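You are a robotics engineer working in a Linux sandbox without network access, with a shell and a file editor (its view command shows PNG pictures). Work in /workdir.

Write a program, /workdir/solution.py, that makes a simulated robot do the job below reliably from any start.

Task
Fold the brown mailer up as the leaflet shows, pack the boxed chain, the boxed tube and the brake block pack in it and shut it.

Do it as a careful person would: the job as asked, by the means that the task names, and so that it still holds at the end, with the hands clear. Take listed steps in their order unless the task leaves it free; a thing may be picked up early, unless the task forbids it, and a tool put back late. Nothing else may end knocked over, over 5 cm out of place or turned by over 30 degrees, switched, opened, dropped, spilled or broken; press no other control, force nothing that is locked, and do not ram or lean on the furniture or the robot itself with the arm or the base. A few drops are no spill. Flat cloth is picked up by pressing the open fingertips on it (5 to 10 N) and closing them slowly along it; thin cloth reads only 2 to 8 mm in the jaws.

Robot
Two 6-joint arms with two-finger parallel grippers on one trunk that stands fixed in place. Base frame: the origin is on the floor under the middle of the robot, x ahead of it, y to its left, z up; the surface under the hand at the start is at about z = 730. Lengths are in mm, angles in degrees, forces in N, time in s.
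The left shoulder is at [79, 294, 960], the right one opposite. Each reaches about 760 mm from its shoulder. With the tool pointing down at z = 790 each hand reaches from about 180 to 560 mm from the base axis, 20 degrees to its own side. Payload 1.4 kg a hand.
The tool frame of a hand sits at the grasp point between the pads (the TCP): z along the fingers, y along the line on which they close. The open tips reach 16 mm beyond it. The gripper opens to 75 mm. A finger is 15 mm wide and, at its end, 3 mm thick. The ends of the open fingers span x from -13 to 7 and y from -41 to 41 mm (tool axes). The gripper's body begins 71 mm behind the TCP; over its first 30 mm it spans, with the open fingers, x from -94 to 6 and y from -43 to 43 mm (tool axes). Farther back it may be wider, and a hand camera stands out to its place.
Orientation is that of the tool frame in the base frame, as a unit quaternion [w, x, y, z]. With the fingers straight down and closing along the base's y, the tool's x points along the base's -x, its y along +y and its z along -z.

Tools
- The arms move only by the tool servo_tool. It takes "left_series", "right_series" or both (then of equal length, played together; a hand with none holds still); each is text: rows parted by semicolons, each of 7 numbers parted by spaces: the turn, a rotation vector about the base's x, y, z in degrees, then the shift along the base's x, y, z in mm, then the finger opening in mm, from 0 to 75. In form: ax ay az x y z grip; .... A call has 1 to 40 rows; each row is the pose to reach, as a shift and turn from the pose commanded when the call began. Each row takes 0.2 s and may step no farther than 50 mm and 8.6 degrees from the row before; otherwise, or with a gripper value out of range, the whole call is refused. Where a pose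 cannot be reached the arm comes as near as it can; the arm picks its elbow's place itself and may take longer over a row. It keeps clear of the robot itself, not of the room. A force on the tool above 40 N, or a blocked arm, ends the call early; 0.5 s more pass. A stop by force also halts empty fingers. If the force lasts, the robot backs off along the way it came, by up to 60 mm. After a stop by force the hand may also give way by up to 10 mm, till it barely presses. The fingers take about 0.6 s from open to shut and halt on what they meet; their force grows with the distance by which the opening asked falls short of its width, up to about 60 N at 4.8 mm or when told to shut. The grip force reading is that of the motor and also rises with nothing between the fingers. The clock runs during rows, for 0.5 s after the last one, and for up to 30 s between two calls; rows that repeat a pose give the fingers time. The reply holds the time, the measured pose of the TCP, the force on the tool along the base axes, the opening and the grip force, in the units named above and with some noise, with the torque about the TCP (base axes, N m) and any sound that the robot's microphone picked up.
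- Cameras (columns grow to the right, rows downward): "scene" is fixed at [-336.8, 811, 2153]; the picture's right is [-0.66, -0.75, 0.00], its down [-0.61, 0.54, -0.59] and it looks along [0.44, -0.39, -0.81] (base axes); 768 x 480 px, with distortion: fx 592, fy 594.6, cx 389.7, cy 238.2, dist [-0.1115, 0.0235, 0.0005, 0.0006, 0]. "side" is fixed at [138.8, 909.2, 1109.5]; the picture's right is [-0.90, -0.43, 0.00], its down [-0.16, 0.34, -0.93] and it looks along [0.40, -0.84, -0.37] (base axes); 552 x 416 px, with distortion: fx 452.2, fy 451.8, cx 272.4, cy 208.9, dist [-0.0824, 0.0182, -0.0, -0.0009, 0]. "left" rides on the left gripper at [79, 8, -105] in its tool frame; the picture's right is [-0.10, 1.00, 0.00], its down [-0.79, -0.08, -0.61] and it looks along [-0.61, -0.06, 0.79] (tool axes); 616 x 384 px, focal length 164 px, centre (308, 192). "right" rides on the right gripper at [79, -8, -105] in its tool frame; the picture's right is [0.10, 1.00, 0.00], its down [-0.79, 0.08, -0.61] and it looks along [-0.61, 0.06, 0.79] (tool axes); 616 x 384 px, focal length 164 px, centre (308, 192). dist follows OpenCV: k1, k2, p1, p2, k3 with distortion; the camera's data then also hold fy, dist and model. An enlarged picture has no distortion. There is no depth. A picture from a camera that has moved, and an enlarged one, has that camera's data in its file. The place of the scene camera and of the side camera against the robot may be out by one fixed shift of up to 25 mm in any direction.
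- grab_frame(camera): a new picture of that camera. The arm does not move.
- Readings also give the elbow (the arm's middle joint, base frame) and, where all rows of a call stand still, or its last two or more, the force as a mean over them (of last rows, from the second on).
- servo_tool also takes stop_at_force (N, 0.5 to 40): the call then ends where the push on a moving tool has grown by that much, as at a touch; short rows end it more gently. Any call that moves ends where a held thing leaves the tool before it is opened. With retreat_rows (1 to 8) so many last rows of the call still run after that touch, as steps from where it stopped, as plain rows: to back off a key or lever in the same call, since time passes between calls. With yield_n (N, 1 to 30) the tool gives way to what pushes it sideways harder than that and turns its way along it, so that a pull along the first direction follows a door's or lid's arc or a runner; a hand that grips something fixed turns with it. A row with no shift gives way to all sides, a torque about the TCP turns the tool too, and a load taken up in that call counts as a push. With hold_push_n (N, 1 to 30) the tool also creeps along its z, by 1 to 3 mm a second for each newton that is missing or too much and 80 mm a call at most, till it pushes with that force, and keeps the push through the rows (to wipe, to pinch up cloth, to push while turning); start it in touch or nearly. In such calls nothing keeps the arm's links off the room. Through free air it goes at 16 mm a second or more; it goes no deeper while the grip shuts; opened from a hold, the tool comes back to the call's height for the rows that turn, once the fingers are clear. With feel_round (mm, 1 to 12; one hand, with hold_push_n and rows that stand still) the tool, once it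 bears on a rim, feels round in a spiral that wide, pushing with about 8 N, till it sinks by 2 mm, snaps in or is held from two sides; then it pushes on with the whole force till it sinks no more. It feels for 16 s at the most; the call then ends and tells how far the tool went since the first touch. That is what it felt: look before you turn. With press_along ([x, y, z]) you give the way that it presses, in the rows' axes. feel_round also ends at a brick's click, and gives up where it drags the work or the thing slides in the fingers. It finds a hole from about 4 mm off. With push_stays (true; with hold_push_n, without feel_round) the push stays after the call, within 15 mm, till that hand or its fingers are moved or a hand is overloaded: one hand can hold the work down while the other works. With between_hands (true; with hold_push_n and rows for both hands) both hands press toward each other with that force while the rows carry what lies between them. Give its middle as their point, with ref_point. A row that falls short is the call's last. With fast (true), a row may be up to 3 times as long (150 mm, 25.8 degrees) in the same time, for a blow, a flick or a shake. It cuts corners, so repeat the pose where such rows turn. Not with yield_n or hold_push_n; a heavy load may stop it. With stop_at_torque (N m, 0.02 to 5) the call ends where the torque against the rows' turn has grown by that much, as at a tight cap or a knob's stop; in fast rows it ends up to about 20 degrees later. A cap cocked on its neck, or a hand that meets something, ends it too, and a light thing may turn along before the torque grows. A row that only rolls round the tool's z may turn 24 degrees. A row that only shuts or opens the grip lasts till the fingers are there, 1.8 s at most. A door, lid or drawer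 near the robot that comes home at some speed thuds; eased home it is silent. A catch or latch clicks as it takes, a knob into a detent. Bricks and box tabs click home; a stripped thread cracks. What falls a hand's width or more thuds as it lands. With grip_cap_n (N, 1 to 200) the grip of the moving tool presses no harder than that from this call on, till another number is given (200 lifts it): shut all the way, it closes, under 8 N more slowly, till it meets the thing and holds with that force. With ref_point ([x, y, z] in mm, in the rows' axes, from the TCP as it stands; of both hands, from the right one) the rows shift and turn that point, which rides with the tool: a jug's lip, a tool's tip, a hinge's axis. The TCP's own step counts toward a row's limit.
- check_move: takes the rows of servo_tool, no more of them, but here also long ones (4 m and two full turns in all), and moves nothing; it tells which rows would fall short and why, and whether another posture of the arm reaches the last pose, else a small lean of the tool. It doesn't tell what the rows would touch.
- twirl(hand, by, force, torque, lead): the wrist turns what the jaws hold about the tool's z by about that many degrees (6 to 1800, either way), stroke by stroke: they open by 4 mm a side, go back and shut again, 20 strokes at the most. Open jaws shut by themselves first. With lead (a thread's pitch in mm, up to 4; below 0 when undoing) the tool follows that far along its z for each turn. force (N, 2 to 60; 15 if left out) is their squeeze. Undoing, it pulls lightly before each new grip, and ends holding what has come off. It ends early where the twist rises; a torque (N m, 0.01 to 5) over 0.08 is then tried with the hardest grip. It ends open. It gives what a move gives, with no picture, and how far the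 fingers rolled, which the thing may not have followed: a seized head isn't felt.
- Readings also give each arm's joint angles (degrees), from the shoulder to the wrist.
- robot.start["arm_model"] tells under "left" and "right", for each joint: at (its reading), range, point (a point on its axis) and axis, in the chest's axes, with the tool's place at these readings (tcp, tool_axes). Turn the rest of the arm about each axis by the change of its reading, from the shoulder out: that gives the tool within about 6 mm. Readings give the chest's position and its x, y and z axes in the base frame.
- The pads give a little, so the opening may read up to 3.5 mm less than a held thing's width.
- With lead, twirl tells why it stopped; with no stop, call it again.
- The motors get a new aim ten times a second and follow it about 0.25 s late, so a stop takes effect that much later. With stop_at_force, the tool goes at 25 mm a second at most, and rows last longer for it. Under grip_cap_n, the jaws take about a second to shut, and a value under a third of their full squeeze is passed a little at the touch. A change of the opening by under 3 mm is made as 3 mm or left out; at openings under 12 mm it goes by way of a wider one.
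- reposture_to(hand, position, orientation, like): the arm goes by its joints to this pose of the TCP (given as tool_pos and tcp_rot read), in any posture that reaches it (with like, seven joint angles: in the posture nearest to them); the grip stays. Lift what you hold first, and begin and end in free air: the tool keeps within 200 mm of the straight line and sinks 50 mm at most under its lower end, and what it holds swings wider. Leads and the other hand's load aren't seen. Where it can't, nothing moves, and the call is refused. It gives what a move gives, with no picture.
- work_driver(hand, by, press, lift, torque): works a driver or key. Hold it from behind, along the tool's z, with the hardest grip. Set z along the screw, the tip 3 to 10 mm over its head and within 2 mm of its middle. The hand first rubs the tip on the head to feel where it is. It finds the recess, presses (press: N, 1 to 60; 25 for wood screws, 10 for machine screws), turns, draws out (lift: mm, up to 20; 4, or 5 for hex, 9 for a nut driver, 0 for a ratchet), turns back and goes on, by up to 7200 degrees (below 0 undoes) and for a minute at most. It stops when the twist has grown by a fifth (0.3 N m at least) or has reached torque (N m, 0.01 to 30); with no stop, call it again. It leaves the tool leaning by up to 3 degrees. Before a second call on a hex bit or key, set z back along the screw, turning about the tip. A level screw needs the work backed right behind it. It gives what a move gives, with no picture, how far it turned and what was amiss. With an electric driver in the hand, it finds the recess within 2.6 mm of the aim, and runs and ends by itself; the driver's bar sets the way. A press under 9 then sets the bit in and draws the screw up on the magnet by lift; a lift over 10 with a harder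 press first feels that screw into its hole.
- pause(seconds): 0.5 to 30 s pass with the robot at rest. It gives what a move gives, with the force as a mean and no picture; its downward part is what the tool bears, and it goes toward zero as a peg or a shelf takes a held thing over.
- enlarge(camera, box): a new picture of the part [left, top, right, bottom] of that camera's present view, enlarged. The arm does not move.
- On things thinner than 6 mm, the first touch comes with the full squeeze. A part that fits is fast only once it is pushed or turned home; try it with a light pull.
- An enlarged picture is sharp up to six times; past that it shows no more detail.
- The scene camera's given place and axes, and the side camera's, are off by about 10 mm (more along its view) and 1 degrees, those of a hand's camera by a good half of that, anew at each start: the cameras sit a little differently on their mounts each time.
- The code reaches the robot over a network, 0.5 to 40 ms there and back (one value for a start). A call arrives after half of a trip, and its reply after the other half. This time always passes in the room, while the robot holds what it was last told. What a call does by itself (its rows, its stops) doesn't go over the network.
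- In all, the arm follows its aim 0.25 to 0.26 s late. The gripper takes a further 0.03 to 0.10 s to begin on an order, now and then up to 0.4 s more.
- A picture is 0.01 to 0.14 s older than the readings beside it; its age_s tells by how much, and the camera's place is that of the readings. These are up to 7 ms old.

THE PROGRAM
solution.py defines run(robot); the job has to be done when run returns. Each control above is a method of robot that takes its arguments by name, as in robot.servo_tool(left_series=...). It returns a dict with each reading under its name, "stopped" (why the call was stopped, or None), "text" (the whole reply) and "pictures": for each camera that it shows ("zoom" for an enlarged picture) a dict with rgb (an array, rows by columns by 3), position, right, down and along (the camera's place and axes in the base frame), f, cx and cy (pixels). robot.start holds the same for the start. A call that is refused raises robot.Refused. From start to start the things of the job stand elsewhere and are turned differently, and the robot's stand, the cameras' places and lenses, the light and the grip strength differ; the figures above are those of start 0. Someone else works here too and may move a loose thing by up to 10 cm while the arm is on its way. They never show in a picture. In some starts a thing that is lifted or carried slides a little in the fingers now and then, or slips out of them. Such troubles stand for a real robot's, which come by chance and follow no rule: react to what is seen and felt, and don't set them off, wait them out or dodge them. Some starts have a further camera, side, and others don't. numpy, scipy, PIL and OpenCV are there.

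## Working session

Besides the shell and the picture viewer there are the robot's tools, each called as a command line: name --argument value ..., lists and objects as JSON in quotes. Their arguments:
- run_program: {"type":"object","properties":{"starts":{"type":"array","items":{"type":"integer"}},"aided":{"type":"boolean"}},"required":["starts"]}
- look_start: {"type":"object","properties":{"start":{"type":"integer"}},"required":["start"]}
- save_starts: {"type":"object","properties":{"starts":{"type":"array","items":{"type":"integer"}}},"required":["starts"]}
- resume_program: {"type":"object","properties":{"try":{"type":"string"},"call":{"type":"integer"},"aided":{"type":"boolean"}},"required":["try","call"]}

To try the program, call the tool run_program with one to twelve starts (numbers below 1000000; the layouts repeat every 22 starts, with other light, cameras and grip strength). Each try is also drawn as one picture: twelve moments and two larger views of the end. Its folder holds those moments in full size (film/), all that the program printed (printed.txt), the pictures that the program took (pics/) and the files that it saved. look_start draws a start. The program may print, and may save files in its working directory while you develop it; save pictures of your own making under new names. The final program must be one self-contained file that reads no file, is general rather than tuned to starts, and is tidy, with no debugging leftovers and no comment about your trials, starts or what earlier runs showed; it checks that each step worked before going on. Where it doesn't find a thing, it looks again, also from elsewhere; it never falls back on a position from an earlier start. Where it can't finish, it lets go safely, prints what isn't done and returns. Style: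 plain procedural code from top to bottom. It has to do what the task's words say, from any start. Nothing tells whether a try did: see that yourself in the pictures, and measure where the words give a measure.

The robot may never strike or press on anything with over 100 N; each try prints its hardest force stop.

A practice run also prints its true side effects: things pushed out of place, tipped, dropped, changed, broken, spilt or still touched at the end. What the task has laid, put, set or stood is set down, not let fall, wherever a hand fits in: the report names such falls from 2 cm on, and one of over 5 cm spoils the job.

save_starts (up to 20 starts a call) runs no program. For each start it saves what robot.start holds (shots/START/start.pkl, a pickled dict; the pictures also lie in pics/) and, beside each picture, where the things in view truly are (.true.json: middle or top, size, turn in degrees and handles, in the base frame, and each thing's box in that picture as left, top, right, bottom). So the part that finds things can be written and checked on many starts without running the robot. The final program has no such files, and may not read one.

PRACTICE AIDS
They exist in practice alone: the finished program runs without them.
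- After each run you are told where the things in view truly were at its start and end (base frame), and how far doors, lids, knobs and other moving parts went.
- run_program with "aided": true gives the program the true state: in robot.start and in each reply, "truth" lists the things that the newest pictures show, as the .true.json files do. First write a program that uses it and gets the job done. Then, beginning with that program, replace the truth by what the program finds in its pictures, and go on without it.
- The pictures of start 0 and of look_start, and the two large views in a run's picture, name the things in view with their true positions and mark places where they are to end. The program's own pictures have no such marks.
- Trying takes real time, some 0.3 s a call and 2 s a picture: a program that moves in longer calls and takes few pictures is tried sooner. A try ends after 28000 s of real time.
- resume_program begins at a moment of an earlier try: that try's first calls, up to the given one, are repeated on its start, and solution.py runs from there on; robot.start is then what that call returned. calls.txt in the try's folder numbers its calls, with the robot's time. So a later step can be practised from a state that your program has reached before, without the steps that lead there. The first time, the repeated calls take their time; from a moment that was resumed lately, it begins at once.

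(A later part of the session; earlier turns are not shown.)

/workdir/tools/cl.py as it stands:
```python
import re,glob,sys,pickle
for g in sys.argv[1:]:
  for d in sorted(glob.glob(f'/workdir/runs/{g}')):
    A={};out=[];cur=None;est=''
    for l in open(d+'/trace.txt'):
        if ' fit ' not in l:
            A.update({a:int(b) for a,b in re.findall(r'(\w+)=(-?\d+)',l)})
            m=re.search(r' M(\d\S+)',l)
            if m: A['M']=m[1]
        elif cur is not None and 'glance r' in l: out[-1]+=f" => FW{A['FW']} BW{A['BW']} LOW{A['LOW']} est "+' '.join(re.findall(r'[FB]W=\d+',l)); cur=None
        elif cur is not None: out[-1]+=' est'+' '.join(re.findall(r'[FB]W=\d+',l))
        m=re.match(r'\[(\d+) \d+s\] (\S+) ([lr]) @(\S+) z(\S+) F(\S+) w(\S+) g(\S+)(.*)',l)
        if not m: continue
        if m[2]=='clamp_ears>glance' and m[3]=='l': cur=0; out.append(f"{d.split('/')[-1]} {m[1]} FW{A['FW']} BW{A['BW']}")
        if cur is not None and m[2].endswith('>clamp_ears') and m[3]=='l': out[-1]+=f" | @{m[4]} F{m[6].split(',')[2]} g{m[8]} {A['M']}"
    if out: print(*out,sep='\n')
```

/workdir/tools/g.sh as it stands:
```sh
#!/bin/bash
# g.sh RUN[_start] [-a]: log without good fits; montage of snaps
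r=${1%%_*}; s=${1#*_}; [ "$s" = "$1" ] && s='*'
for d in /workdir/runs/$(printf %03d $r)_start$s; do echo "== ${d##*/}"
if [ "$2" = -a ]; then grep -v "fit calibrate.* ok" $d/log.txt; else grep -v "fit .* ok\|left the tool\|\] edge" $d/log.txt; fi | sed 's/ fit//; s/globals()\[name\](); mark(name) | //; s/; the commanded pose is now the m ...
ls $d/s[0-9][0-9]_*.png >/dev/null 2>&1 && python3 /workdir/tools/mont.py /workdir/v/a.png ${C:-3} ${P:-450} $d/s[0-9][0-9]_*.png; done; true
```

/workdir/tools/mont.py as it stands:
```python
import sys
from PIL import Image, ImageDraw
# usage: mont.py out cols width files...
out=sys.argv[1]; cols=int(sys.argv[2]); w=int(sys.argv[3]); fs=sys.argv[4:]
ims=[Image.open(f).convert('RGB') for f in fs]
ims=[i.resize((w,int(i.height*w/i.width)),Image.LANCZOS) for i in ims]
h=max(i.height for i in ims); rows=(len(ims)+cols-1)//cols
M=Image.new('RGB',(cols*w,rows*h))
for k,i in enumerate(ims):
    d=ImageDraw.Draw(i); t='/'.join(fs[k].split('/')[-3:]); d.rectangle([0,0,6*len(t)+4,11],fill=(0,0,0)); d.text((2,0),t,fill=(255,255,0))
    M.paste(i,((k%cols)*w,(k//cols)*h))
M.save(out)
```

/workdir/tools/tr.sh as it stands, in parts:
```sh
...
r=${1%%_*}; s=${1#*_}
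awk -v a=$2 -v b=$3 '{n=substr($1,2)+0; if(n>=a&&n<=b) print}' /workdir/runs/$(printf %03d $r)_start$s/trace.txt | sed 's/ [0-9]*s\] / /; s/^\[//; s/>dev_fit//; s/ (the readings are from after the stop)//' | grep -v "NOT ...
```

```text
truly, at the end (base frame, mm): brown mailer middle [424.0, 147.0, 731.0], turned -115.0 degrees; boxed chain middle [427.0, 149.0, 743.0], turned -26.0 degrees; brown mailer inside top [428.0, 145.0, 733.0], turned -115.0 degrees; boxed tube middle [398.0, 98.0, 749.0], turned -26.0 degrees; brake block pack middle [453.0, 199.0, 742.0], turned -25.0 degrees; brown mailer left front ear middle [435.0, 247.0, 761.0], turned to 89.5 degrees (shut 90.0, open 0.0); brown mailer left wall top middle [465.0, 233.0, 793.0], turned to 80.5 degrees (shut 90.0, open 0.0); brown mailer left outer wall middle [466.0, 236.0, 762.0], turned to 89.6 degrees (shut 90.0, open 0.0); brown mailer left lid wing middle [461.0, 225.0, 768.0], turned to 91.2 degrees (shut 90.0, open 0.0); brown mailer left inner wall middle [463.0, 230.0, 764.0], turned to 98.8 degrees (shut 90.0, open 0.0); brown mailer front wall middle [370.0, 173.0, 762.0], turned to 89.2 degrees (shut 90.0, open 0.0); brown mailer tuck flap middle [373.0, 171.0, 761.0], turned to 88.5 degrees (shut 90.0, open 0.0); brown mailer left back ear middle [494.0, 219.0, 760.0], turned to 89.5 degrees (shut 90.0, open 0.0); brown mailer lid middle [424.0, 147.0, 790.0], turned to 91.1 degrees (shut 90.0, open 0.0); brown mailer back wall middle [477.0, 122.0, 762.0], turned to 91.2 degrees (shut 90.0, open 0.0); brown mailer right front ear middle [353.0, 75.0, 761.0], turned to 89.5 degrees (shut 90.0, open 0.0)
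truly, parts that move: brown mailer front wall turns from 90 (shut) to 0 (open) degrees: 0 at the start, 0 to 131.6 on the way, 89.2 at the end; brown mailer right front ear turns from 90 (shut) to 0 (open) degrees: -0 at the start, -0.4 to 150.3 on the way, 89.5 at the end; brown mailer right outer wall turns from 90 (shut) to 0 (open) degrees: -0 at the start, -0 to 90.4 on the way, 89.6 at the end; brown mailer right wall top turns from 90 (shut) to 0 (open) degrees: 0 at the start, -0.1 to 89.6 on the way, 79.5 at the end; brown mailer back wall turns from 90 (shut) to 0 (open) degrees: -0 at the start, -0.2 to 91.3 on the way, 91.2 at the end; brown mailer right back ear turns from 90 (shut) to 0 (open) degrees: 0 at the start, 0 to 155.4 on the way, 89.5 at the end; brown mailer left front ear turns from 90 (shut) to 0 (open) degrees: -0 at the start, -0.6 to 146.3 on the way, 89.5 at the end; brown mailer right inner wall turns from 90 (shut) to 0 (open) degrees: 0 at the start, 0 to 108.7 on the way, 99.7 at the end

start 54: the program ran to its end; ended at 1343 s after 621 calls; force stops 0; side effects: none; picture: runs/095_start54/film.png
truly, at the start (base frame, mm): brown mailer middle [368.0, 15.0, 731.0], turned -74.0 degrees; boxed chain middle [553.0, -303.0, 749.0], turned 97.0 degrees; brown mailer inside top [372.0, 16.0, 733.0], turned -74.0 degrees; boxed tube middle [471.0, -312.0, 755.0], turned 94.0 degrees; brake block pack middle [628.0, -295.0, 748.0], turned 96.0 degrees; brown mailer front wall middle [282.0, -9.0, 731.0], turned to 0.0 degrees (shut 90.0, open 0.0); brown mailer left front ear middle [250.0, 108.0, 731.0], turned to -0.0 degrees (shut 90.0, open 0.0); brown mailer left outer wall middle [333.0, 140.0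, 731.0], turned to -0.0 degrees (shut 90.0, open 0.0); brown mailer left wall top middle [324.0, 172.0, 731.0], turned to 0.0 degrees (shut 90.0, open 0.0); brown mailer right front ear middle [316.0, -125.0, 731.0], turned to -0.0 degrees (shut 90.0, open 0.0); brown mailer left inner wall middle [315.0, 204.0, 731.0], turned to 0.0 degrees (shut 90.0, open 0.0); brown mailer back wall middle [454.0, 40.0, 731.0], turned to -0.0 degrees (shut 90.0, open 0.0); brown mailer right outer wall middle [403.0, -109.0, 731.0], turned to -0.0 degrees (shut 90.0, open 0.0); brown mailer left back ear middle [420.0, 156.0, 731.0], turned to 0.0 degrees (shut 90.0, open 0.0); brown mailer right wall top middle [412.0, -141.0, 731.0], turned to 0.0 degrees (shut 90.0, open 0.0); brown mailer right inner wall middle [421.0, -173.0, 731.0], turned to 0.0 degrees (shut 90.0, open 0.0)
truly, at the end (base frame, mm): brown mailer middle [427.0, 139.0, 731.0], turned -115.0 degrees; boxed chain middle [425.0, 143.0, 743.0], turned 155.0 degrees; brown mailer inside top [430.0, 137.0, 733.0], turned -115.0 degrees; boxed tube middle [400.0, 90.0, 749.0], turned -26.0 degrees; brake block pack middle [462.0, 193.0, 742.0], turned 153.0 degrees; brown mailer left front ear middle [437.0, 239.0, 761.0], turned to 89.5 degrees (shut 90.0, open 0.0); brown mailer left wall top middle [467.0, 225.0, 793.0], turned to 80.8 degrees (shut 90.0, open 0.0); brown mailer left outer wall middle [469.0, 228.0, 762.0], turned to 89.6 degrees (shut 90.0, open 0.0); brown mailer left lid wing middle [464.0, 218.0, 768.0], turned to 90.1 degrees (shut 90.0, open 0.0); brown mailer left inner wall middle [466.0, 222.0, 764.0], turned to 98.5 degrees (shut 90.0, open 0.0); brown mailer front wall middle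 [373.0, 164.0, 762.0], turned to 89.2 degrees (shut 90.0, open 0.0); brown mailer tuck flap middle [376.0, 163.0, 761.0], turned to 88.5 degrees (shut 90.0, open 0.0); brown mailer left back ear middle [496.0, 211.0, 760.0], turned to 89.5 degrees (shut 90.0, open 0.0); brown mailer lid middle [427.0, 139.0, 790.0], turned to 91.1 degrees (shut 90.0, open 0.0); bicycle spares board middle [551.0, -303.0, 734.0], turned 96.0 degrees; brown mailer back wall middle [480.0, 114.0, 762.0], turned to 91.2 degrees (shut 90.0, open 0.0)
truly, parts that move: brown mailer front wall turns from 90 (shut) to 0 (open) degrees: 0 at the start, 0 to 126.9 on the way, 89.2 at the end; brown mailer left front ear turns from 90 (shut) to 0 (open) degrees: -0 at the start, -0.2 to 149.7 on the way, 89.5 at the end; brown mailer left outer wall turns from 90 (shut) to 0 (open) degrees: -0 at the start, -0 to 90.5 on the way, 89.6 at the end; brown mailer left wall top turns from 90 (shut) to 0 (open) degrees: 0 at the start, -0.1 to 98.7 on the way, 80.8 at the end; brown mailer right front ear turns from 90 (shut) to 0 (open) degrees: -0 at the start, -0.1 to 149.6 on the way, 89.5 at the end; brown mailer left inner wall turns from 90 (shut) to 0 (open) degrees: 0 at the start, 0 to 100.3 on the way, 98.5 at the end; brown mailer back wall turns from 90 (shut) to 0 (open) degrees: -0 at the start, -0.1 to 91.3 on the way, 91.2 at the end; brown mailer right outer wall turns from 90 (shut) to 0 (open) degrees: -0 at the start, -0 to 90.4 on the way, 89.6 at the end

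start 55: the program ran to its end; ended at 1288 s after 616 calls; force stops 0; side effects: none; picture: runs/095_start55/film.png
truly, at the start (base frame, mm): brown mailer middle [359.0, 89.0, 731.0], turned -120.0 degrees; boxed chain middle [355.0, -330.0, 749.0], turned -179.0 degrees; brown mailer inside top [363.0, 87.0, 733.0], turned -120.0 degrees; boxed tube middle [355.0, -412.0, 755.0], turned 178.0 degrees; brake block pack middle [355.0, -254.0, 748.0], turned -180.0 degrees; brown mailer right front ear middle [222.0, 28.0, 731.0], turned to -0.0 degrees (shut 90.0, open 0.0); brown mailer right outer wall middle [295.0, -23.0, 731.0], turned to -0.0 degrees (shut 90.0, open 0.0); bicycle spares board middle [355.0, -332.0, 734.0], turned -180.0 degrees; brown mailer right wall top middle [278.0, -52.0, 731.0], turned to 0.0 degrees (shut 90.0, open 0.0); brown mailer front wall middle [282.0, 134.0, 731.0], turned to 0.0 degrees (shut 90.0, open 0.0); brown mailer right inner wall middle [262.0, -81.0, 731.0], turned to 0.0 degrees (shut 90.0, open 0.0); brown mailer right back ear middle [375.0, -60.0, 731.0], turned to 0.0 degrees (shut 90.0, open 0.0); brown mailer back wall middle [437.0, 45.0, 731.0], turned to -0.0 degrees (shut 90.0, open 0.0); brown mailer left front ear middle [343.0, 238.0, 731.0], turned to -0.0 degrees (shut 90.0, open 0.0); brown mailer left outer wall middle [424.0, 201.0, 731.0], turned to -0.0 degrees (shut 90.0, open 0.0); brown mailer right lid wing middle [459.0, -95.0, 731.0], turned to 0.0 degrees (shut 90.0, open 0.0)
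truly, at the end (base frame, mm): brown mailer middle [436.0, 146.0, 731.0], turned -118.0 degrees; boxed chain middle [438.0, 151.0, 743.0], turned 152.0 degrees; brown mailer inside top [440.0, 144.0, 733.0], turned -118.0 degrees; boxed tube middle [409.0, 101.0, 749.0], turned 151.0 degrees; brake block pack middle [465.0, 204.0, 742.0], turned 154.0 degrees; bicycle spares board middle [355.0, -332.0, 734.0], turned -180.0 degrees; brown mailer left front ear middle [452.0, 245.0, 761.0], turned to 89.5 degrees (shut 90.0, open 0.0); brown mailer left wall top middle [482.0, 230.0, 793.0], turned to 84.3 degrees (shut 90.0, open 0.0); brown mailer front wall middle [384.0, 174.0, 762.0], turned to 89.2 degrees (shut 90.0, open 0.0); brown mailer tuck flap middle [387.0, 173.0, 761.0], turned to 88.5 degrees (shut 90.0, open 0.0); brown mailer left lid wing middle [478.0, 222.0, 768.0], turned to 89.9 degrees (shut 90.0, open 0.0); brown mailer left outer wall middle [483.0, 233.0, 762.0], turned to 89.6 degrees (shut 90.0, open 0.0); brown mailer left inner wall middle [480.0, 226.0, 763.0], turned to 95.0 degrees (shut 90.0, open 0.0); brown mailer lid middle [437.0, 146.0, 790.0], turned to 91.1 degrees (shut 90.0, open 0.0); brown mailer left back ear middle [510.0, 214.0, 760.0], turned to 89.5 degrees (shut 90.0, open 0.0); brown mailer right front ear middle [362.0, 78.0, 761.0], turned to 89.5 degrees (shut 90.0, open 0.0)
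truly, parts that move: brown mailer right front ear turns from 90 (shut) to 0 (open) degrees: -0 at the start, -0.1 to 152.5 on the way, 89.5 at the end; brown mailer right outer wall turns from 90 (shut) to 0 (open) degrees: -0 at the start, -0.1 to 90.4 on the way, 89.6 at the end; brown mailer right wall top turns from 90 (shut) to 0 (open) degrees: 0 at the start, 0 to 93.4 on the way, 80.3 at the end; brown mailer front wall turns from 90 (shut) to 0 (open) degrees: 0 at the start, 0 to 126.5 on the way, 89.2 at the end; brown mailer right inner wall turns from 90 (shut) to 0 (open) degrees: 0 at the start, 0 to 109.8 on the way, 98.9 at the end; brown mailer right back ear turns from 90 (shut) to 0 (open) degrees: 0 at the start, 0 to 155.3 on the way, 89.5 at the end; brown mailer back wall turns from 90 (shut) to 0 (open) degrees: -0 at the start, -0.1 to 91.3 on the way, 91.2 at the end; brown mailer left front ear turns from 90 (shut) to 0 (open) degrees: -0 at the start, -1.1 to 146.1 on the way, 89.5 at the end

start 57: the program ran to its end; ended at 1171 s after 518 calls; force stops 1, the hardest at 47 N; side effects: none; picture: runs/095_start57/film.png
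truly, at the start (base frame, mm): brown mailer middle [467.0, 256.0, 731.0], turned -61.0 degrees; boxed chain middle [573.0, -206.0, 749.0], turned 99.0 degrees; brown mailer inside top [470.0, 258.0, 733.0], turned -61.0 degrees; boxed tube middle [491.0, -217.0, 755.0], turned 96.0 degrees; brake block pack middle [648.0, -195.0, 748.0], turned 98.0 degrees; brown mailer front wall middle [389.0, 212.0, 731.0], turned to 0.0 degrees (shut 90.0, open 0.0); brown mailer right front ear middle [449.0, 107.0, 731.0], turned to -0.0 degrees (shut 90.0, open 0.0); brown mailer left front ear middle [331.0, 319.0, 731.0], turned to -0.0 degrees (shut 90.0, open 0.0); brown mailer right outer wall middle [529.0, 143.0, 731.0], turned to -0.0 degrees (shut 90.0, open 0.0); brown mailer right wall top middle [546.0, 113.0, 731.0], turned to 0.0 degrees (shut 90.0, open 0.0); brown mailer left outer wall middle [404.0, 368.0, 731.0], turned to -0.0 degrees (shut 90.0, open 0.0); brown mailer right inner wall middle [562.0, 84.0, 731.0], turned to 0.0 degrees (shut 90.0, open 0.0); brown mailer back wall middle [545.0, 299.0, 731.0], turned to -0.0 degrees (shut 90.0, open 0.0); brown mailer left wall top middle [388.0, 398.0, 731.0], turned to 0.0 degrees (shut 90.0, open 0.0); brown mailer right back ear middle [603.0, 193.0, 731.0], turned to 0.0 degrees (shut 90.0, open 0.0); brown mailer left inner wall middle [372.0, 427.0, 731.0], turned to 0.0 degrees (shut 90.0, open 0.0)
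truly, at the end (base frame, mm): brown mailer middle [428.0, 151.0, 731.0], turned -120.0 degrees; boxed chain middle [428.0, 146.0, 743.0], turned -29.0 degrees; brown mailer inside top [432.0, 149.0, 733.0], turned -120.0 degrees; boxed tube middle [403.0, 99.0, 749.0], turned -30.0 degrees; brake block pack middle [462.0, 192.0, 742.0], turned -29.0 degrees; brown mailer left front ear middle [447.0, 250.0, 761.0], turned to 89.5 degrees (shut 90.0, open 0.0); brown mailer left wall top middle [476.0, 233.0, 793.0], turned to 83.3 degrees (shut 90.0, open 0.0); brown mailer front wall middle [377.0, 181.0, 762.0], turned to 89.2 degrees (shut 90.0, open 0.0); brown mailer tuck flap middle [379.0, 179.0, 761.0], turned to 88.5 degrees (shut 90.0, open 0.0); brown mailer left outer wall middle [478.0, 236.0, 762.0], turned to 89.6 degrees (shut 90.0, open 0.0); brown mailer left lid wing middle [471.0, 225.0, 768.0], turned to 93.2 degrees (shut 90.0, open 0.0); brown mailer left inner wall middle [474.0, 230.0, 763.0], turned to 96.0 degrees (shut 90.0, open 0.0); brown mailer lid middle [428.0, 151.0, 790.0], turned to 91.1 degrees (shut 90.0, open 0.0); brown mailer left back ear middle [504.0, 217.0, 760.0], turned to 89.5 degrees (shut 90.0, open 0.0); brown mailer right front ear middle [352.0, 85.0, 761.0], turned to 89.5 degrees (shut 90.0, open 0.0); brown mailer right wall top middle [380.0, 69.0, 793.0], turned to 81.1 degrees (shut 90.0, open 0.0)
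truly, parts that move: brown mailer front wall turns from 90 (shut) to 0 (open) degrees: 0 at the start, 0 to 131.9 on the way, 89.2 at the end; brown mailer right front ear turns from 90 (shut) to 0 (open) degrees: -0 at the start, -0 to 150 on the way, 89.5 at the end; brown mailer left front ear turns from 90 (shut) to 0 (open) degrees: -0 at the start, -0.1 to 150.3 on the way, 89.5 at the end; brown mailer right outer wall turns from 90 (shut) to 0 (open) degrees: -0 at the start, -0 to 90.4 on the way, 89.6 at the end; brown mailer right wall top turns from 90 (shut) to 0 (open) degrees: 0 at the start, 0 to 99.6 on the way, 81.1 at the end; brown mailer left outer wall turns from 90 (shut) to 0 (open) degrees: -0 at the start, -0 to 90.4 on the way, 89.6 at the end; brown mailer right inner wall turns from 90 (shut) to 0 (open) degrees: 0 at the start, 0 to 106.5 on the way, 98.1 at the end; brown mailer back wall turns from 90 (shut) to 0 (open) degrees: -0 at the start, -0.2 to 91.3 on the way, 91.2 at the end

start 58: the program ran to its end; ended at 1107 s after 502 calls; force stops 0; side effects: none; picture: runs/095_start58/film.png
truly, at the start (base frame, mm): brown mailer middle [473.0, 173.0, 731.0], turned -167.0 degrees; boxed chain middle [411.0, -276.0, 749.0], turned 20.0 degrees; brown mailer inside top [474.0, 169.0, 733.0], turned -167.0 degrees; boxed tube middle [384.0, -198.0, 755.0], turned 17.0 degrees; brake block pack middle [435.0, -348.0, 748.0], turned 19.0 degrees; brown mailer right back ear middle [375.0, 60.0, 731.0], turned to 0.0 degrees (shut 90.0, open 0.0); brown mailer right wall top middle [314.0, 136.0, 731.0], turned to 0.0 degrees (shut 90.0, open 0.0); brown mailer right inner wall middle [282.0, 129.0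, 731.0], turned to 0.0 degrees (shut 90.0, open 0.0); brown mailer right outer wall middle [347.0, 144.0, 731.0], turned to -0.0 degrees (shut 90.0, open 0.0); bicycle spares board middle [410.0, -274.0, 734.0], turned 19.0 degrees; brown mailer right lid wing middle [407.0, -26.0, 731.0], turned to 0.0 degrees (shut 90.0, open 0.0); brown mailer right front ear middle [335.0, 231.0, 731.0], turned to -0.0 degrees (shut 90.0, open 0.0); brown mailer back wall middle [493.0, 86.0, 731.0], turned to -0.0 degrees (shut 90.0, open 0.0); brown mailer lid middle [513.0, 0.0, 731.0], turned to -0.0 degrees (shut 90.0, open 0.0); brown mailer front wall middle [453.0, 260.0, 731.0], turned to 0.0 degrees (shut 90.0, open 0.0); brown mailer tuck flap middle [532.0, -82.0, 731.0], turned to -0.0 degrees (shut 90.0, open 0.0)
truly, at the end (base frame, mm): brown mailer middle [457.0, 132.0, 731.0], turned -117.0 degrees; boxed chain middle [455.0, 138.0, 743.0], turned -28.0 degrees; brown mailer inside top [460.0, 130.0, 733.0], turned -117.0 degrees; boxed tube middle [426.0, 85.0, 749.0], turned -27.0 degrees; brake block pack middle [483.0, 185.0, 742.0], turned -27.0 degrees; bicycle spares board middle [410.0, -274.0, 734.0], turned 19.0 degrees; brown mailer left front ear middle [470.0, 231.0, 761.0], turned to 89.5 degrees (shut 90.0, open 0.0); brown mailer left wall top middle [499.0, 217.0, 793.0], turned to 81.9 degrees (shut 90.0, open 0.0); brown mailer left outer wall middle [501.0, 220.0, 762.0], turned to 89.6 degrees (shut 90.0, open 0.0); brown mailer front wall middle [404.0, 158.0, 762.0], turned to 89.4 degrees (shut 90.0, open 0.0); brown mailer left lid wing middle [496.0, 209.0, 768.0], turned to 89.0 degrees (shut 90.0, open 0.0); brown mailer left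 inner wall middle [497.0, 213.0, 763.0], turned to 97.4 degrees (shut 90.0, open 0.0); brown mailer tuck flap middle [406.0, 157.0, 761.0], turned to 88.1 degrees (shut 90.0, open 0.0); brown mailer lid middle [457.0, 131.0, 790.0], turned to 91.4 degrees (shut 90.0, open 0.0); brown mailer left back ear middle [528.0, 202.0, 760.0], turned to 89.5 degrees (shut 90.0, open 0.0); brown mailer right front ear middle [385.0, 61.0, 761.0], turned to 89.5 degrees (shut 90.0, open 0.0)
truly, parts that move: brown mailer right back ear turns from 90 (shut) to 0 (open) degrees: 0 at the start, 0 to 155.2 on the way, 89.5 at the end; brown mailer right wall top turns from 90 (shut) to 0 (open) degrees: 0 at the start, -0.1 to 98.9 on the way, 81 at the end; brown mailer right inner wall turns from 90 (shut) to 0 (open) degrees: 0 at the start, -0.1 to 109 on the way, 98.3 at the end; brown mailer right outer wall turns from 90 (shut) to 0 (open) degrees: -0 at the start, -0 to 90.4 on the way, 89.6 at the end; brown mailer right lid wing turns from 90 (shut) to 0 (open) degrees: 0 at the start, 0 to 158.4 on the way, 90.4 at the end; brown mailer right front ear turns from 90 (shut) to 0 (open) degrees: -0 at the start, -0.7 to 148.6 on the way, 89.5 at the end; brown mailer back wall turns from 90 (shut) to 0 (open) degrees: -0 at the start, -0.1 to 91.3 on the way, 90.9 at the end; brown mailer lid turns from 90 (shut) to 0 (open) degrees: -0 at the start, -1.2 to 91.4 on the way, 91.4 at the end

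start 59: the program ran to its end; ended at 1079 s after 472 calls; force stops 0; side effects: none; picture: runs/095_start59/film.png
truly, at the start (base frame, mm): brown mailer middle [417.0, 173.0, 731.0], turned -120.0 degrees; boxed chain middle [375.0, -252.0, 749.0], turned -27.0 degrees; brown mailer inside top [420.0, 171.0, 733.0], turned -120.0 degrees; boxed tube middle [414.0, -180.0, 755.0], turned -30.0 degrees; brake block pack middle [339.0, -319.0, 748.0], turned -28.0 degrees; brown mailer right front ear middle [280.0, 112.0, 731.0], turned to -0.0 degrees (shut 90.0, open 0.0); brown mailer right outer wall middle [352.0, 61.0, 731.0], turned to -0.0 degrees (shut 90.0, open 0.0); brown mailer right wall top middle [335.0, 32.0, 731.0], turned to 0.0 degrees (shut 90.0, open 0.0); brown mailer front wall middle [339.0, 217.0, 731.0], turned to 0.0 degrees (shut 90.0, open 0.0); brown mailer right inner wall middle [318.0, 3.0, 731.0], turned to 0.0 degrees (shut 90.0, open 0.0); bicycle spares board middle [376.0, -250.0, 734.0], turned -28.0 degrees; brown mailer right back ear middle [432.0, 24.0, 731.0], turned to 0.0 degrees (shut 90.0, open 0.0); brown mailer back wall middle [494.0, 128.0, 731.0], turned to -0.0 degrees (shut 90.0, open 0.0); brown mailer left front ear middle [401.0, 322.0, 731.0], turned to -0.0 degrees (shut 90.0, open 0.0); brown mailer right lid wing middle [516.0, -11.0, 731.0], turned to 0.0 degrees (shut 90.0, open 0.0); brown mailer left outer wall middle [481.0, 284.0, 731.0], turned to -0.0 degrees (shut 90.0, open 0.0)
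truly, at the end (base frame, mm): brown mailer middle [424.0, 162.0, 731.0], turned -118.0 degrees; boxed chain middle [424.0, 164.0, 743.0], turned -28.0 degrees; brown mailer inside top [427.0, 160.0, 733.0], turned -118.0 degrees; boxed tube middle [397.0, 113.0, 749.0], turned -28.0 degrees; brake block pack middle [454.0, 214.0, 742.0], turned -28.0 degrees; bicycle spares board middle [376.0, -250.0, 734.0], turned -28.0 degrees; brown mailer left front ear middle [440.0, 262.0, 761.0], turned to 89.5 degrees (shut 90.0, open 0.0); brown mailer left wall top middle [469.0, 246.0, 793.0], turned to 80.5 degrees (shut 90.0, open 0.0); brown mailer front wall middle [371.0, 190.0, 762.0], turned to 89.2 degrees (shut 90.0, open 0.0); brown mailer tuck flap middle [374.0, 189.0, 761.0], turned to 88.5 degrees (shut 90.0, open 0.0); brown mailer left lid wing middle [465.0, 238.0, 768.0], turned to 90.5 degrees (shut 90.0, open 0.0); brown mailer left outer wall middle [470.0, 249.0, 762.0], turned to 89.6 degrees (shut 90.0, open 0.0); brown mailer left inner wall middle [467.0, 243.0, 764.0], turned to 98.7 degrees (shut 90.0, open 0.0); brown mailer lid middle [424.0, 162.0, 790.0], turned to 91.1 degrees (shut 90.0, open 0.0); brown mailer left back ear middle [497.0, 231.0, 760.0], turned to 89.5 degrees (shut 90.0, open 0.0); brown mailer right front ear middle [349.0, 94.0, 761.0], turned to 89.5 degrees (shut 90.0, open 0.0)
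truly, parts that move: brown mailer right front ear turns from 90 (shut) to 0 (open) degrees: -0 at the start, -0 to 150.8 on the way, 89.5 at the end; brown mailer right outer wall turns from 90 (shut) to 0 (open) degrees: -0 at the start, -0 to 90 on the way, 89.6 at the end; brown mailer right wall top turns from 90 (shut) to 0 (open) degrees: 0 at the start, 0 to 98.4 on the way, 82.4 at the end; brown mailer front wall turns from 90 (shut) to 0 (open) degrees: 0 at the start, 0 to 127.7 on the way, 89.2 at the end; brown mailer right inner wall turns from 90 (shut) to 0 (open) degrees: 0 at the start, 0 to 99.1 on the way, 96.8 at the end; brown mailer right back ear turns from 90 (shut) to 0 (open) degrees: 0 at the start, 0 to 153.8 on the way, 89.5 at the end; brown mailer back wall turns from 90 (shut) to 0 (open) degrees: -0 at the start, -0.1 to 91.3 on the way, 91.2 at the end; brown mailer left front ear turns from 90 (shut) to 0 (open) degrees: -0 at the start, -0 to 151.3 on the way, 89.5 at the end

start 60: the program ran to its end; ended at 1107 s after 495 calls; force stops 0; side effects: none; picture: runs/095_start60/film.png
truly, at the start (base frame, mm): brown mailer middle [445.0, 162.0, 731.0], turned -106.0 degrees; boxed chain middle [477.0, -334.0, 749.0], turned -146.0 degrees; brown mailer inside top [449.0, 161.0, 733.0], turned -106.0 degrees; boxed tube middle [521.0, -403.0, 755.0], turned -149.0 degrees; brake block pack middle [436.0, -270.0, 748.0], turned -147.0 degrees; brown mailer right front ear middle [327.0, 70.0, 731.0], turned to -0.0 degrees (shut 90.0, open 0.0); brown mailer front wall middle [360.0, 187.0, 731.0], turned to 0.0 degrees (shut 90.0, open 0.0); brown mailer right outer wall middle [410.0, 38.0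, 731.0], turned to -0.0 degrees (shut 90.0, open 0.0); brown mailer right wall top middle [400.0, 6.0, 731.0], turned to 0.0 degrees (shut 90.0, open 0.0); brown mailer right inner wall middle [391.0, -26.0, 731.0], turned to 0.0 degrees (shut 90.0, open 0.0); brown mailer right back ear middle [497.0, 21.0, 731.0], turned to 0.0 degrees (shut 90.0, open 0.0); brown mailer left front ear middle [394.0, 303.0, 731.0], turned to -0.0 degrees (shut 90.0, open 0.0); brown mailer back wall middle [532.0, 137.0, 731.0], turned to -0.0 degrees (shut 90.0, open 0.0); brown mailer left outer wall middle [481.0, 286.0, 731.0], turned to -0.0 degrees (shut 90.0, open 0.0); brown mailer left wall top middle [491.0, 319.0, 731.0], turned to 0.0 degrees (shut 90.0, open 0.0); brown mailer right lid wing middle [587.0, 8.0, 731.0], turned to 0.0 degrees (shut 90.0, open 0.0)
truly, at the end (base frame, mm): brown mailer middle [440.0, 143.0, 731.0], turned -115.0 degrees; boxed chain middle [439.0, 147.0, 743.0], turned 155.0 degrees; brown mailer inside top [444.0, 141.0, 733.0], turned -115.0 degrees; boxed tube middle [415.0, 94.0, 749.0], turned 155.0 degrees; brake block pack middle [462.0, 198.0, 742.0], turned 155.0 degrees; bicycle spares board middle [478.0, -335.0, 734.0], turned -147.0 degrees; brown mailer left front ear middle [450.0, 243.0, 761.0], turned to 89.5 degrees (shut 90.0, open 0.0); brown mailer left wall top middle [480.0, 229.0, 793.0], turned to 81.5 degrees (shut 90.0, open 0.0); brown mailer left outer wall middle [481.0, 232.0, 762.0], turned to 89.6 degrees (shut 90.0, open 0.0); brown mailer left lid wing middle [477.0, 222.0, 768.0], turned to 89.0 degrees (shut 90.0, open 0.0); brown mailer left inner wall middle [478.0, 226.0, 763.0], turned to 97.7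 degrees (shut 90.0, open 0.0); brown mailer front wall middle [386.0, 168.0, 762.0], turned to 89.2 degrees (shut 90.0, open 0.0); brown mailer tuck flap middle [389.0, 166.0, 761.0], turned to 88.5 degrees (shut 90.0, open 0.0); brown mailer left back ear middle [509.0, 216.0, 760.0], turned to 89.5 degrees (shut 90.0, open 0.0); brown mailer lid middle [441.0, 143.0, 790.0], turned to 91.1 degrees (shut 90.0, open 0.0); brown mailer right front ear middle [371.0, 70.0, 761.0], turned to 89.5 degrees (shut 90.0, open 0.0)
truly, parts that move: brown mailer right front ear turns from 90 (shut) to 0 (open) degrees: -0 at the start, -0.2 to 151.8 on the way, 89.5 at the end; brown mailer front wall turns from 90 (shut) to 0 (open) degrees: 0 at the start, 0 to 132.1 on the way, 89.2 at the end; brown mailer right outer wall turns from 90 (shut) to 0 (open) degrees: -0 at the start, -0 to 90.4 on the way, 89.6 at the end; brown mailer right wall top turns from 90 (shut) to 0 (open) degrees: 0 at the start, -0.1 to 99.6 on the way, 81 at the end; brown mailer right inner wall turns from 90 (shut) to 0 (open) degrees: 0 at the start, -0.1 to 109.1 on the way, 98.2 at the end; brown mailer right back ear turns from 90 (shut) to 0 (open) degrees: 0 at the start, 0 to 154.4 on the way, 89.5 at the end; brown mailer left front ear turns from 90 (shut) to 0 (open) degrees: -0 at the start, -0 to 149.8 on the way, 89.5 at the end; brown mailer back wall turns from 90 (shut) to 0 (open) degrees: -0 at the start, -0.1 to 91.3 on the way, 91.2 at the end
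```

```bash
cd /workdir; W=150 tools/g.sh 95 | grep -v "MARK\|NOTE stopped\|spot .* err\|real time\|heard\|END" | sed 's/ (the readings are from after the stop)//; s/the force on the tool passed its limit at//'; python3 tools/cl.py '095_*' | awk '{print $1,$3,$4,$(7), $0}' | sed -E 's/^095_start([0-9]+) .*\| (@[^ ]+) .*\| .*\| .*=> (FW[0-9]+ BW[0-9]+).*/\1 \2 \3/' | tr '\n' ';'
```

```text
== 095_start23
== 095_start43
[82 144s] STOPPED press>keep stopped in row 4 (left hand):  40 N
[82 144s] PRINT setback: stopped in row 4 (left hand):  40 N
[91 159s] STOPPED pinch>keep stopped in row 3 (left hand):  43 N
[91 159s] PRINT setback: stopped in row 3 (left hand):  43 N
[382 809s] STOPPED wrap_side>keep stopped in row 1 (left hand):  40 N
== 095_start44
[266 580s] STOPPED wrap_side>keep stopped in row 1 (left hand):  40 N
[298 632s] STOPPED seat_tabs>keep stopped in row 8 (left hand):  46 N
== 095_start46
[288 610s] spot tube FAILED
== 095_start48
[55 86s] STOPPED press>keep stopped in row 3 (left hand):  40 N
[55 86s] PRINT setback: stopped in row 3 (left hand):  40 N
[304 653s] STOPPED wrap_side>keep stopped in row 1 (left hand):  54 N
[331 696s] STOPPED seat_tabs>keep stopped in row 7 (left hand):  43 N
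== 095_start53
[69 120s] STOPPED press>keep stopped in row 5 (left hand):  40 N
[69 120s] PRINT setback: stopped in row 5 (left hand):  40 N
[89 153s] STOPPED pinch>keep stopped in row 1 (left hand):  40 N
[89 153s] PRINT setback: stopped in row 1 (left hand):  40 N
[90 154s] STOPPED back_off>keep stopped in row 1 (left hand):  40 N
== 095_start54
== 095_start55
[156 290s] look l FAILED 101/153:-0.03 101/153:-0.03 err-4,4,-1
[158 293s] look l FAILED 116/164:-0.05 116/164:-0.05 err-4,4,-1
[447 871s] spot tube FAILED
[449 873s] spot tube FAILED
[451 875s] spot tube FAILED
== 095_start57
[305 656s] STOPPED seat_tabs>keep stopped in row 6 (left hand):  47 N
== 095_start58
[104 193s] look l FAILED 115/163:-0.00 115/163:-0.00 err-11,10,1
[106 196s] look l FAILED 129/178:-0.03 127/178:-0.03 err-9,9,1
[413 841s] NOTE left hand out of reach, approached as far as the arm can row 10 (row 10: joint 4, 6 at its end (1 is at the shoulder); short by 3.0 mm
[413 841s] PRINT setback: row 10 (row 10: joint 4, 6 at its end (1 is at the shoulder); short by 3.0 mm and 1.0 degrees)
== 095_start59
== 095_start60
[319 675s] spot chain FAILED
23 @-93,2,21 FW84 BW88;23 @-95,2,23 FW91 BW89;23 @-94,4,21 FW88 BW89;43 @-94,2,22 FW88 BW88;44 @-94,4,20 FW88 BW88;46 @-93,3,20 FW88 BW89;48 @-94,1,17 FW87 BW90;53 @-94,3,20 FW84 BW88;54 @-94,2,23 FW79 BW88;54 @-95,0,23 FW85 BW89;55 @-93,3,23 FW77 BW89;55 @-93,1,23 FW80 BW89;55 @-95,0,23 FW85 BW87;57 @-93,2,19 FW89 BW88;58 @-94,2,19 FW86 BW90;59 @-95,1,21 FW89 BW88;60 @-94,3,19 FW89 BW87;
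```

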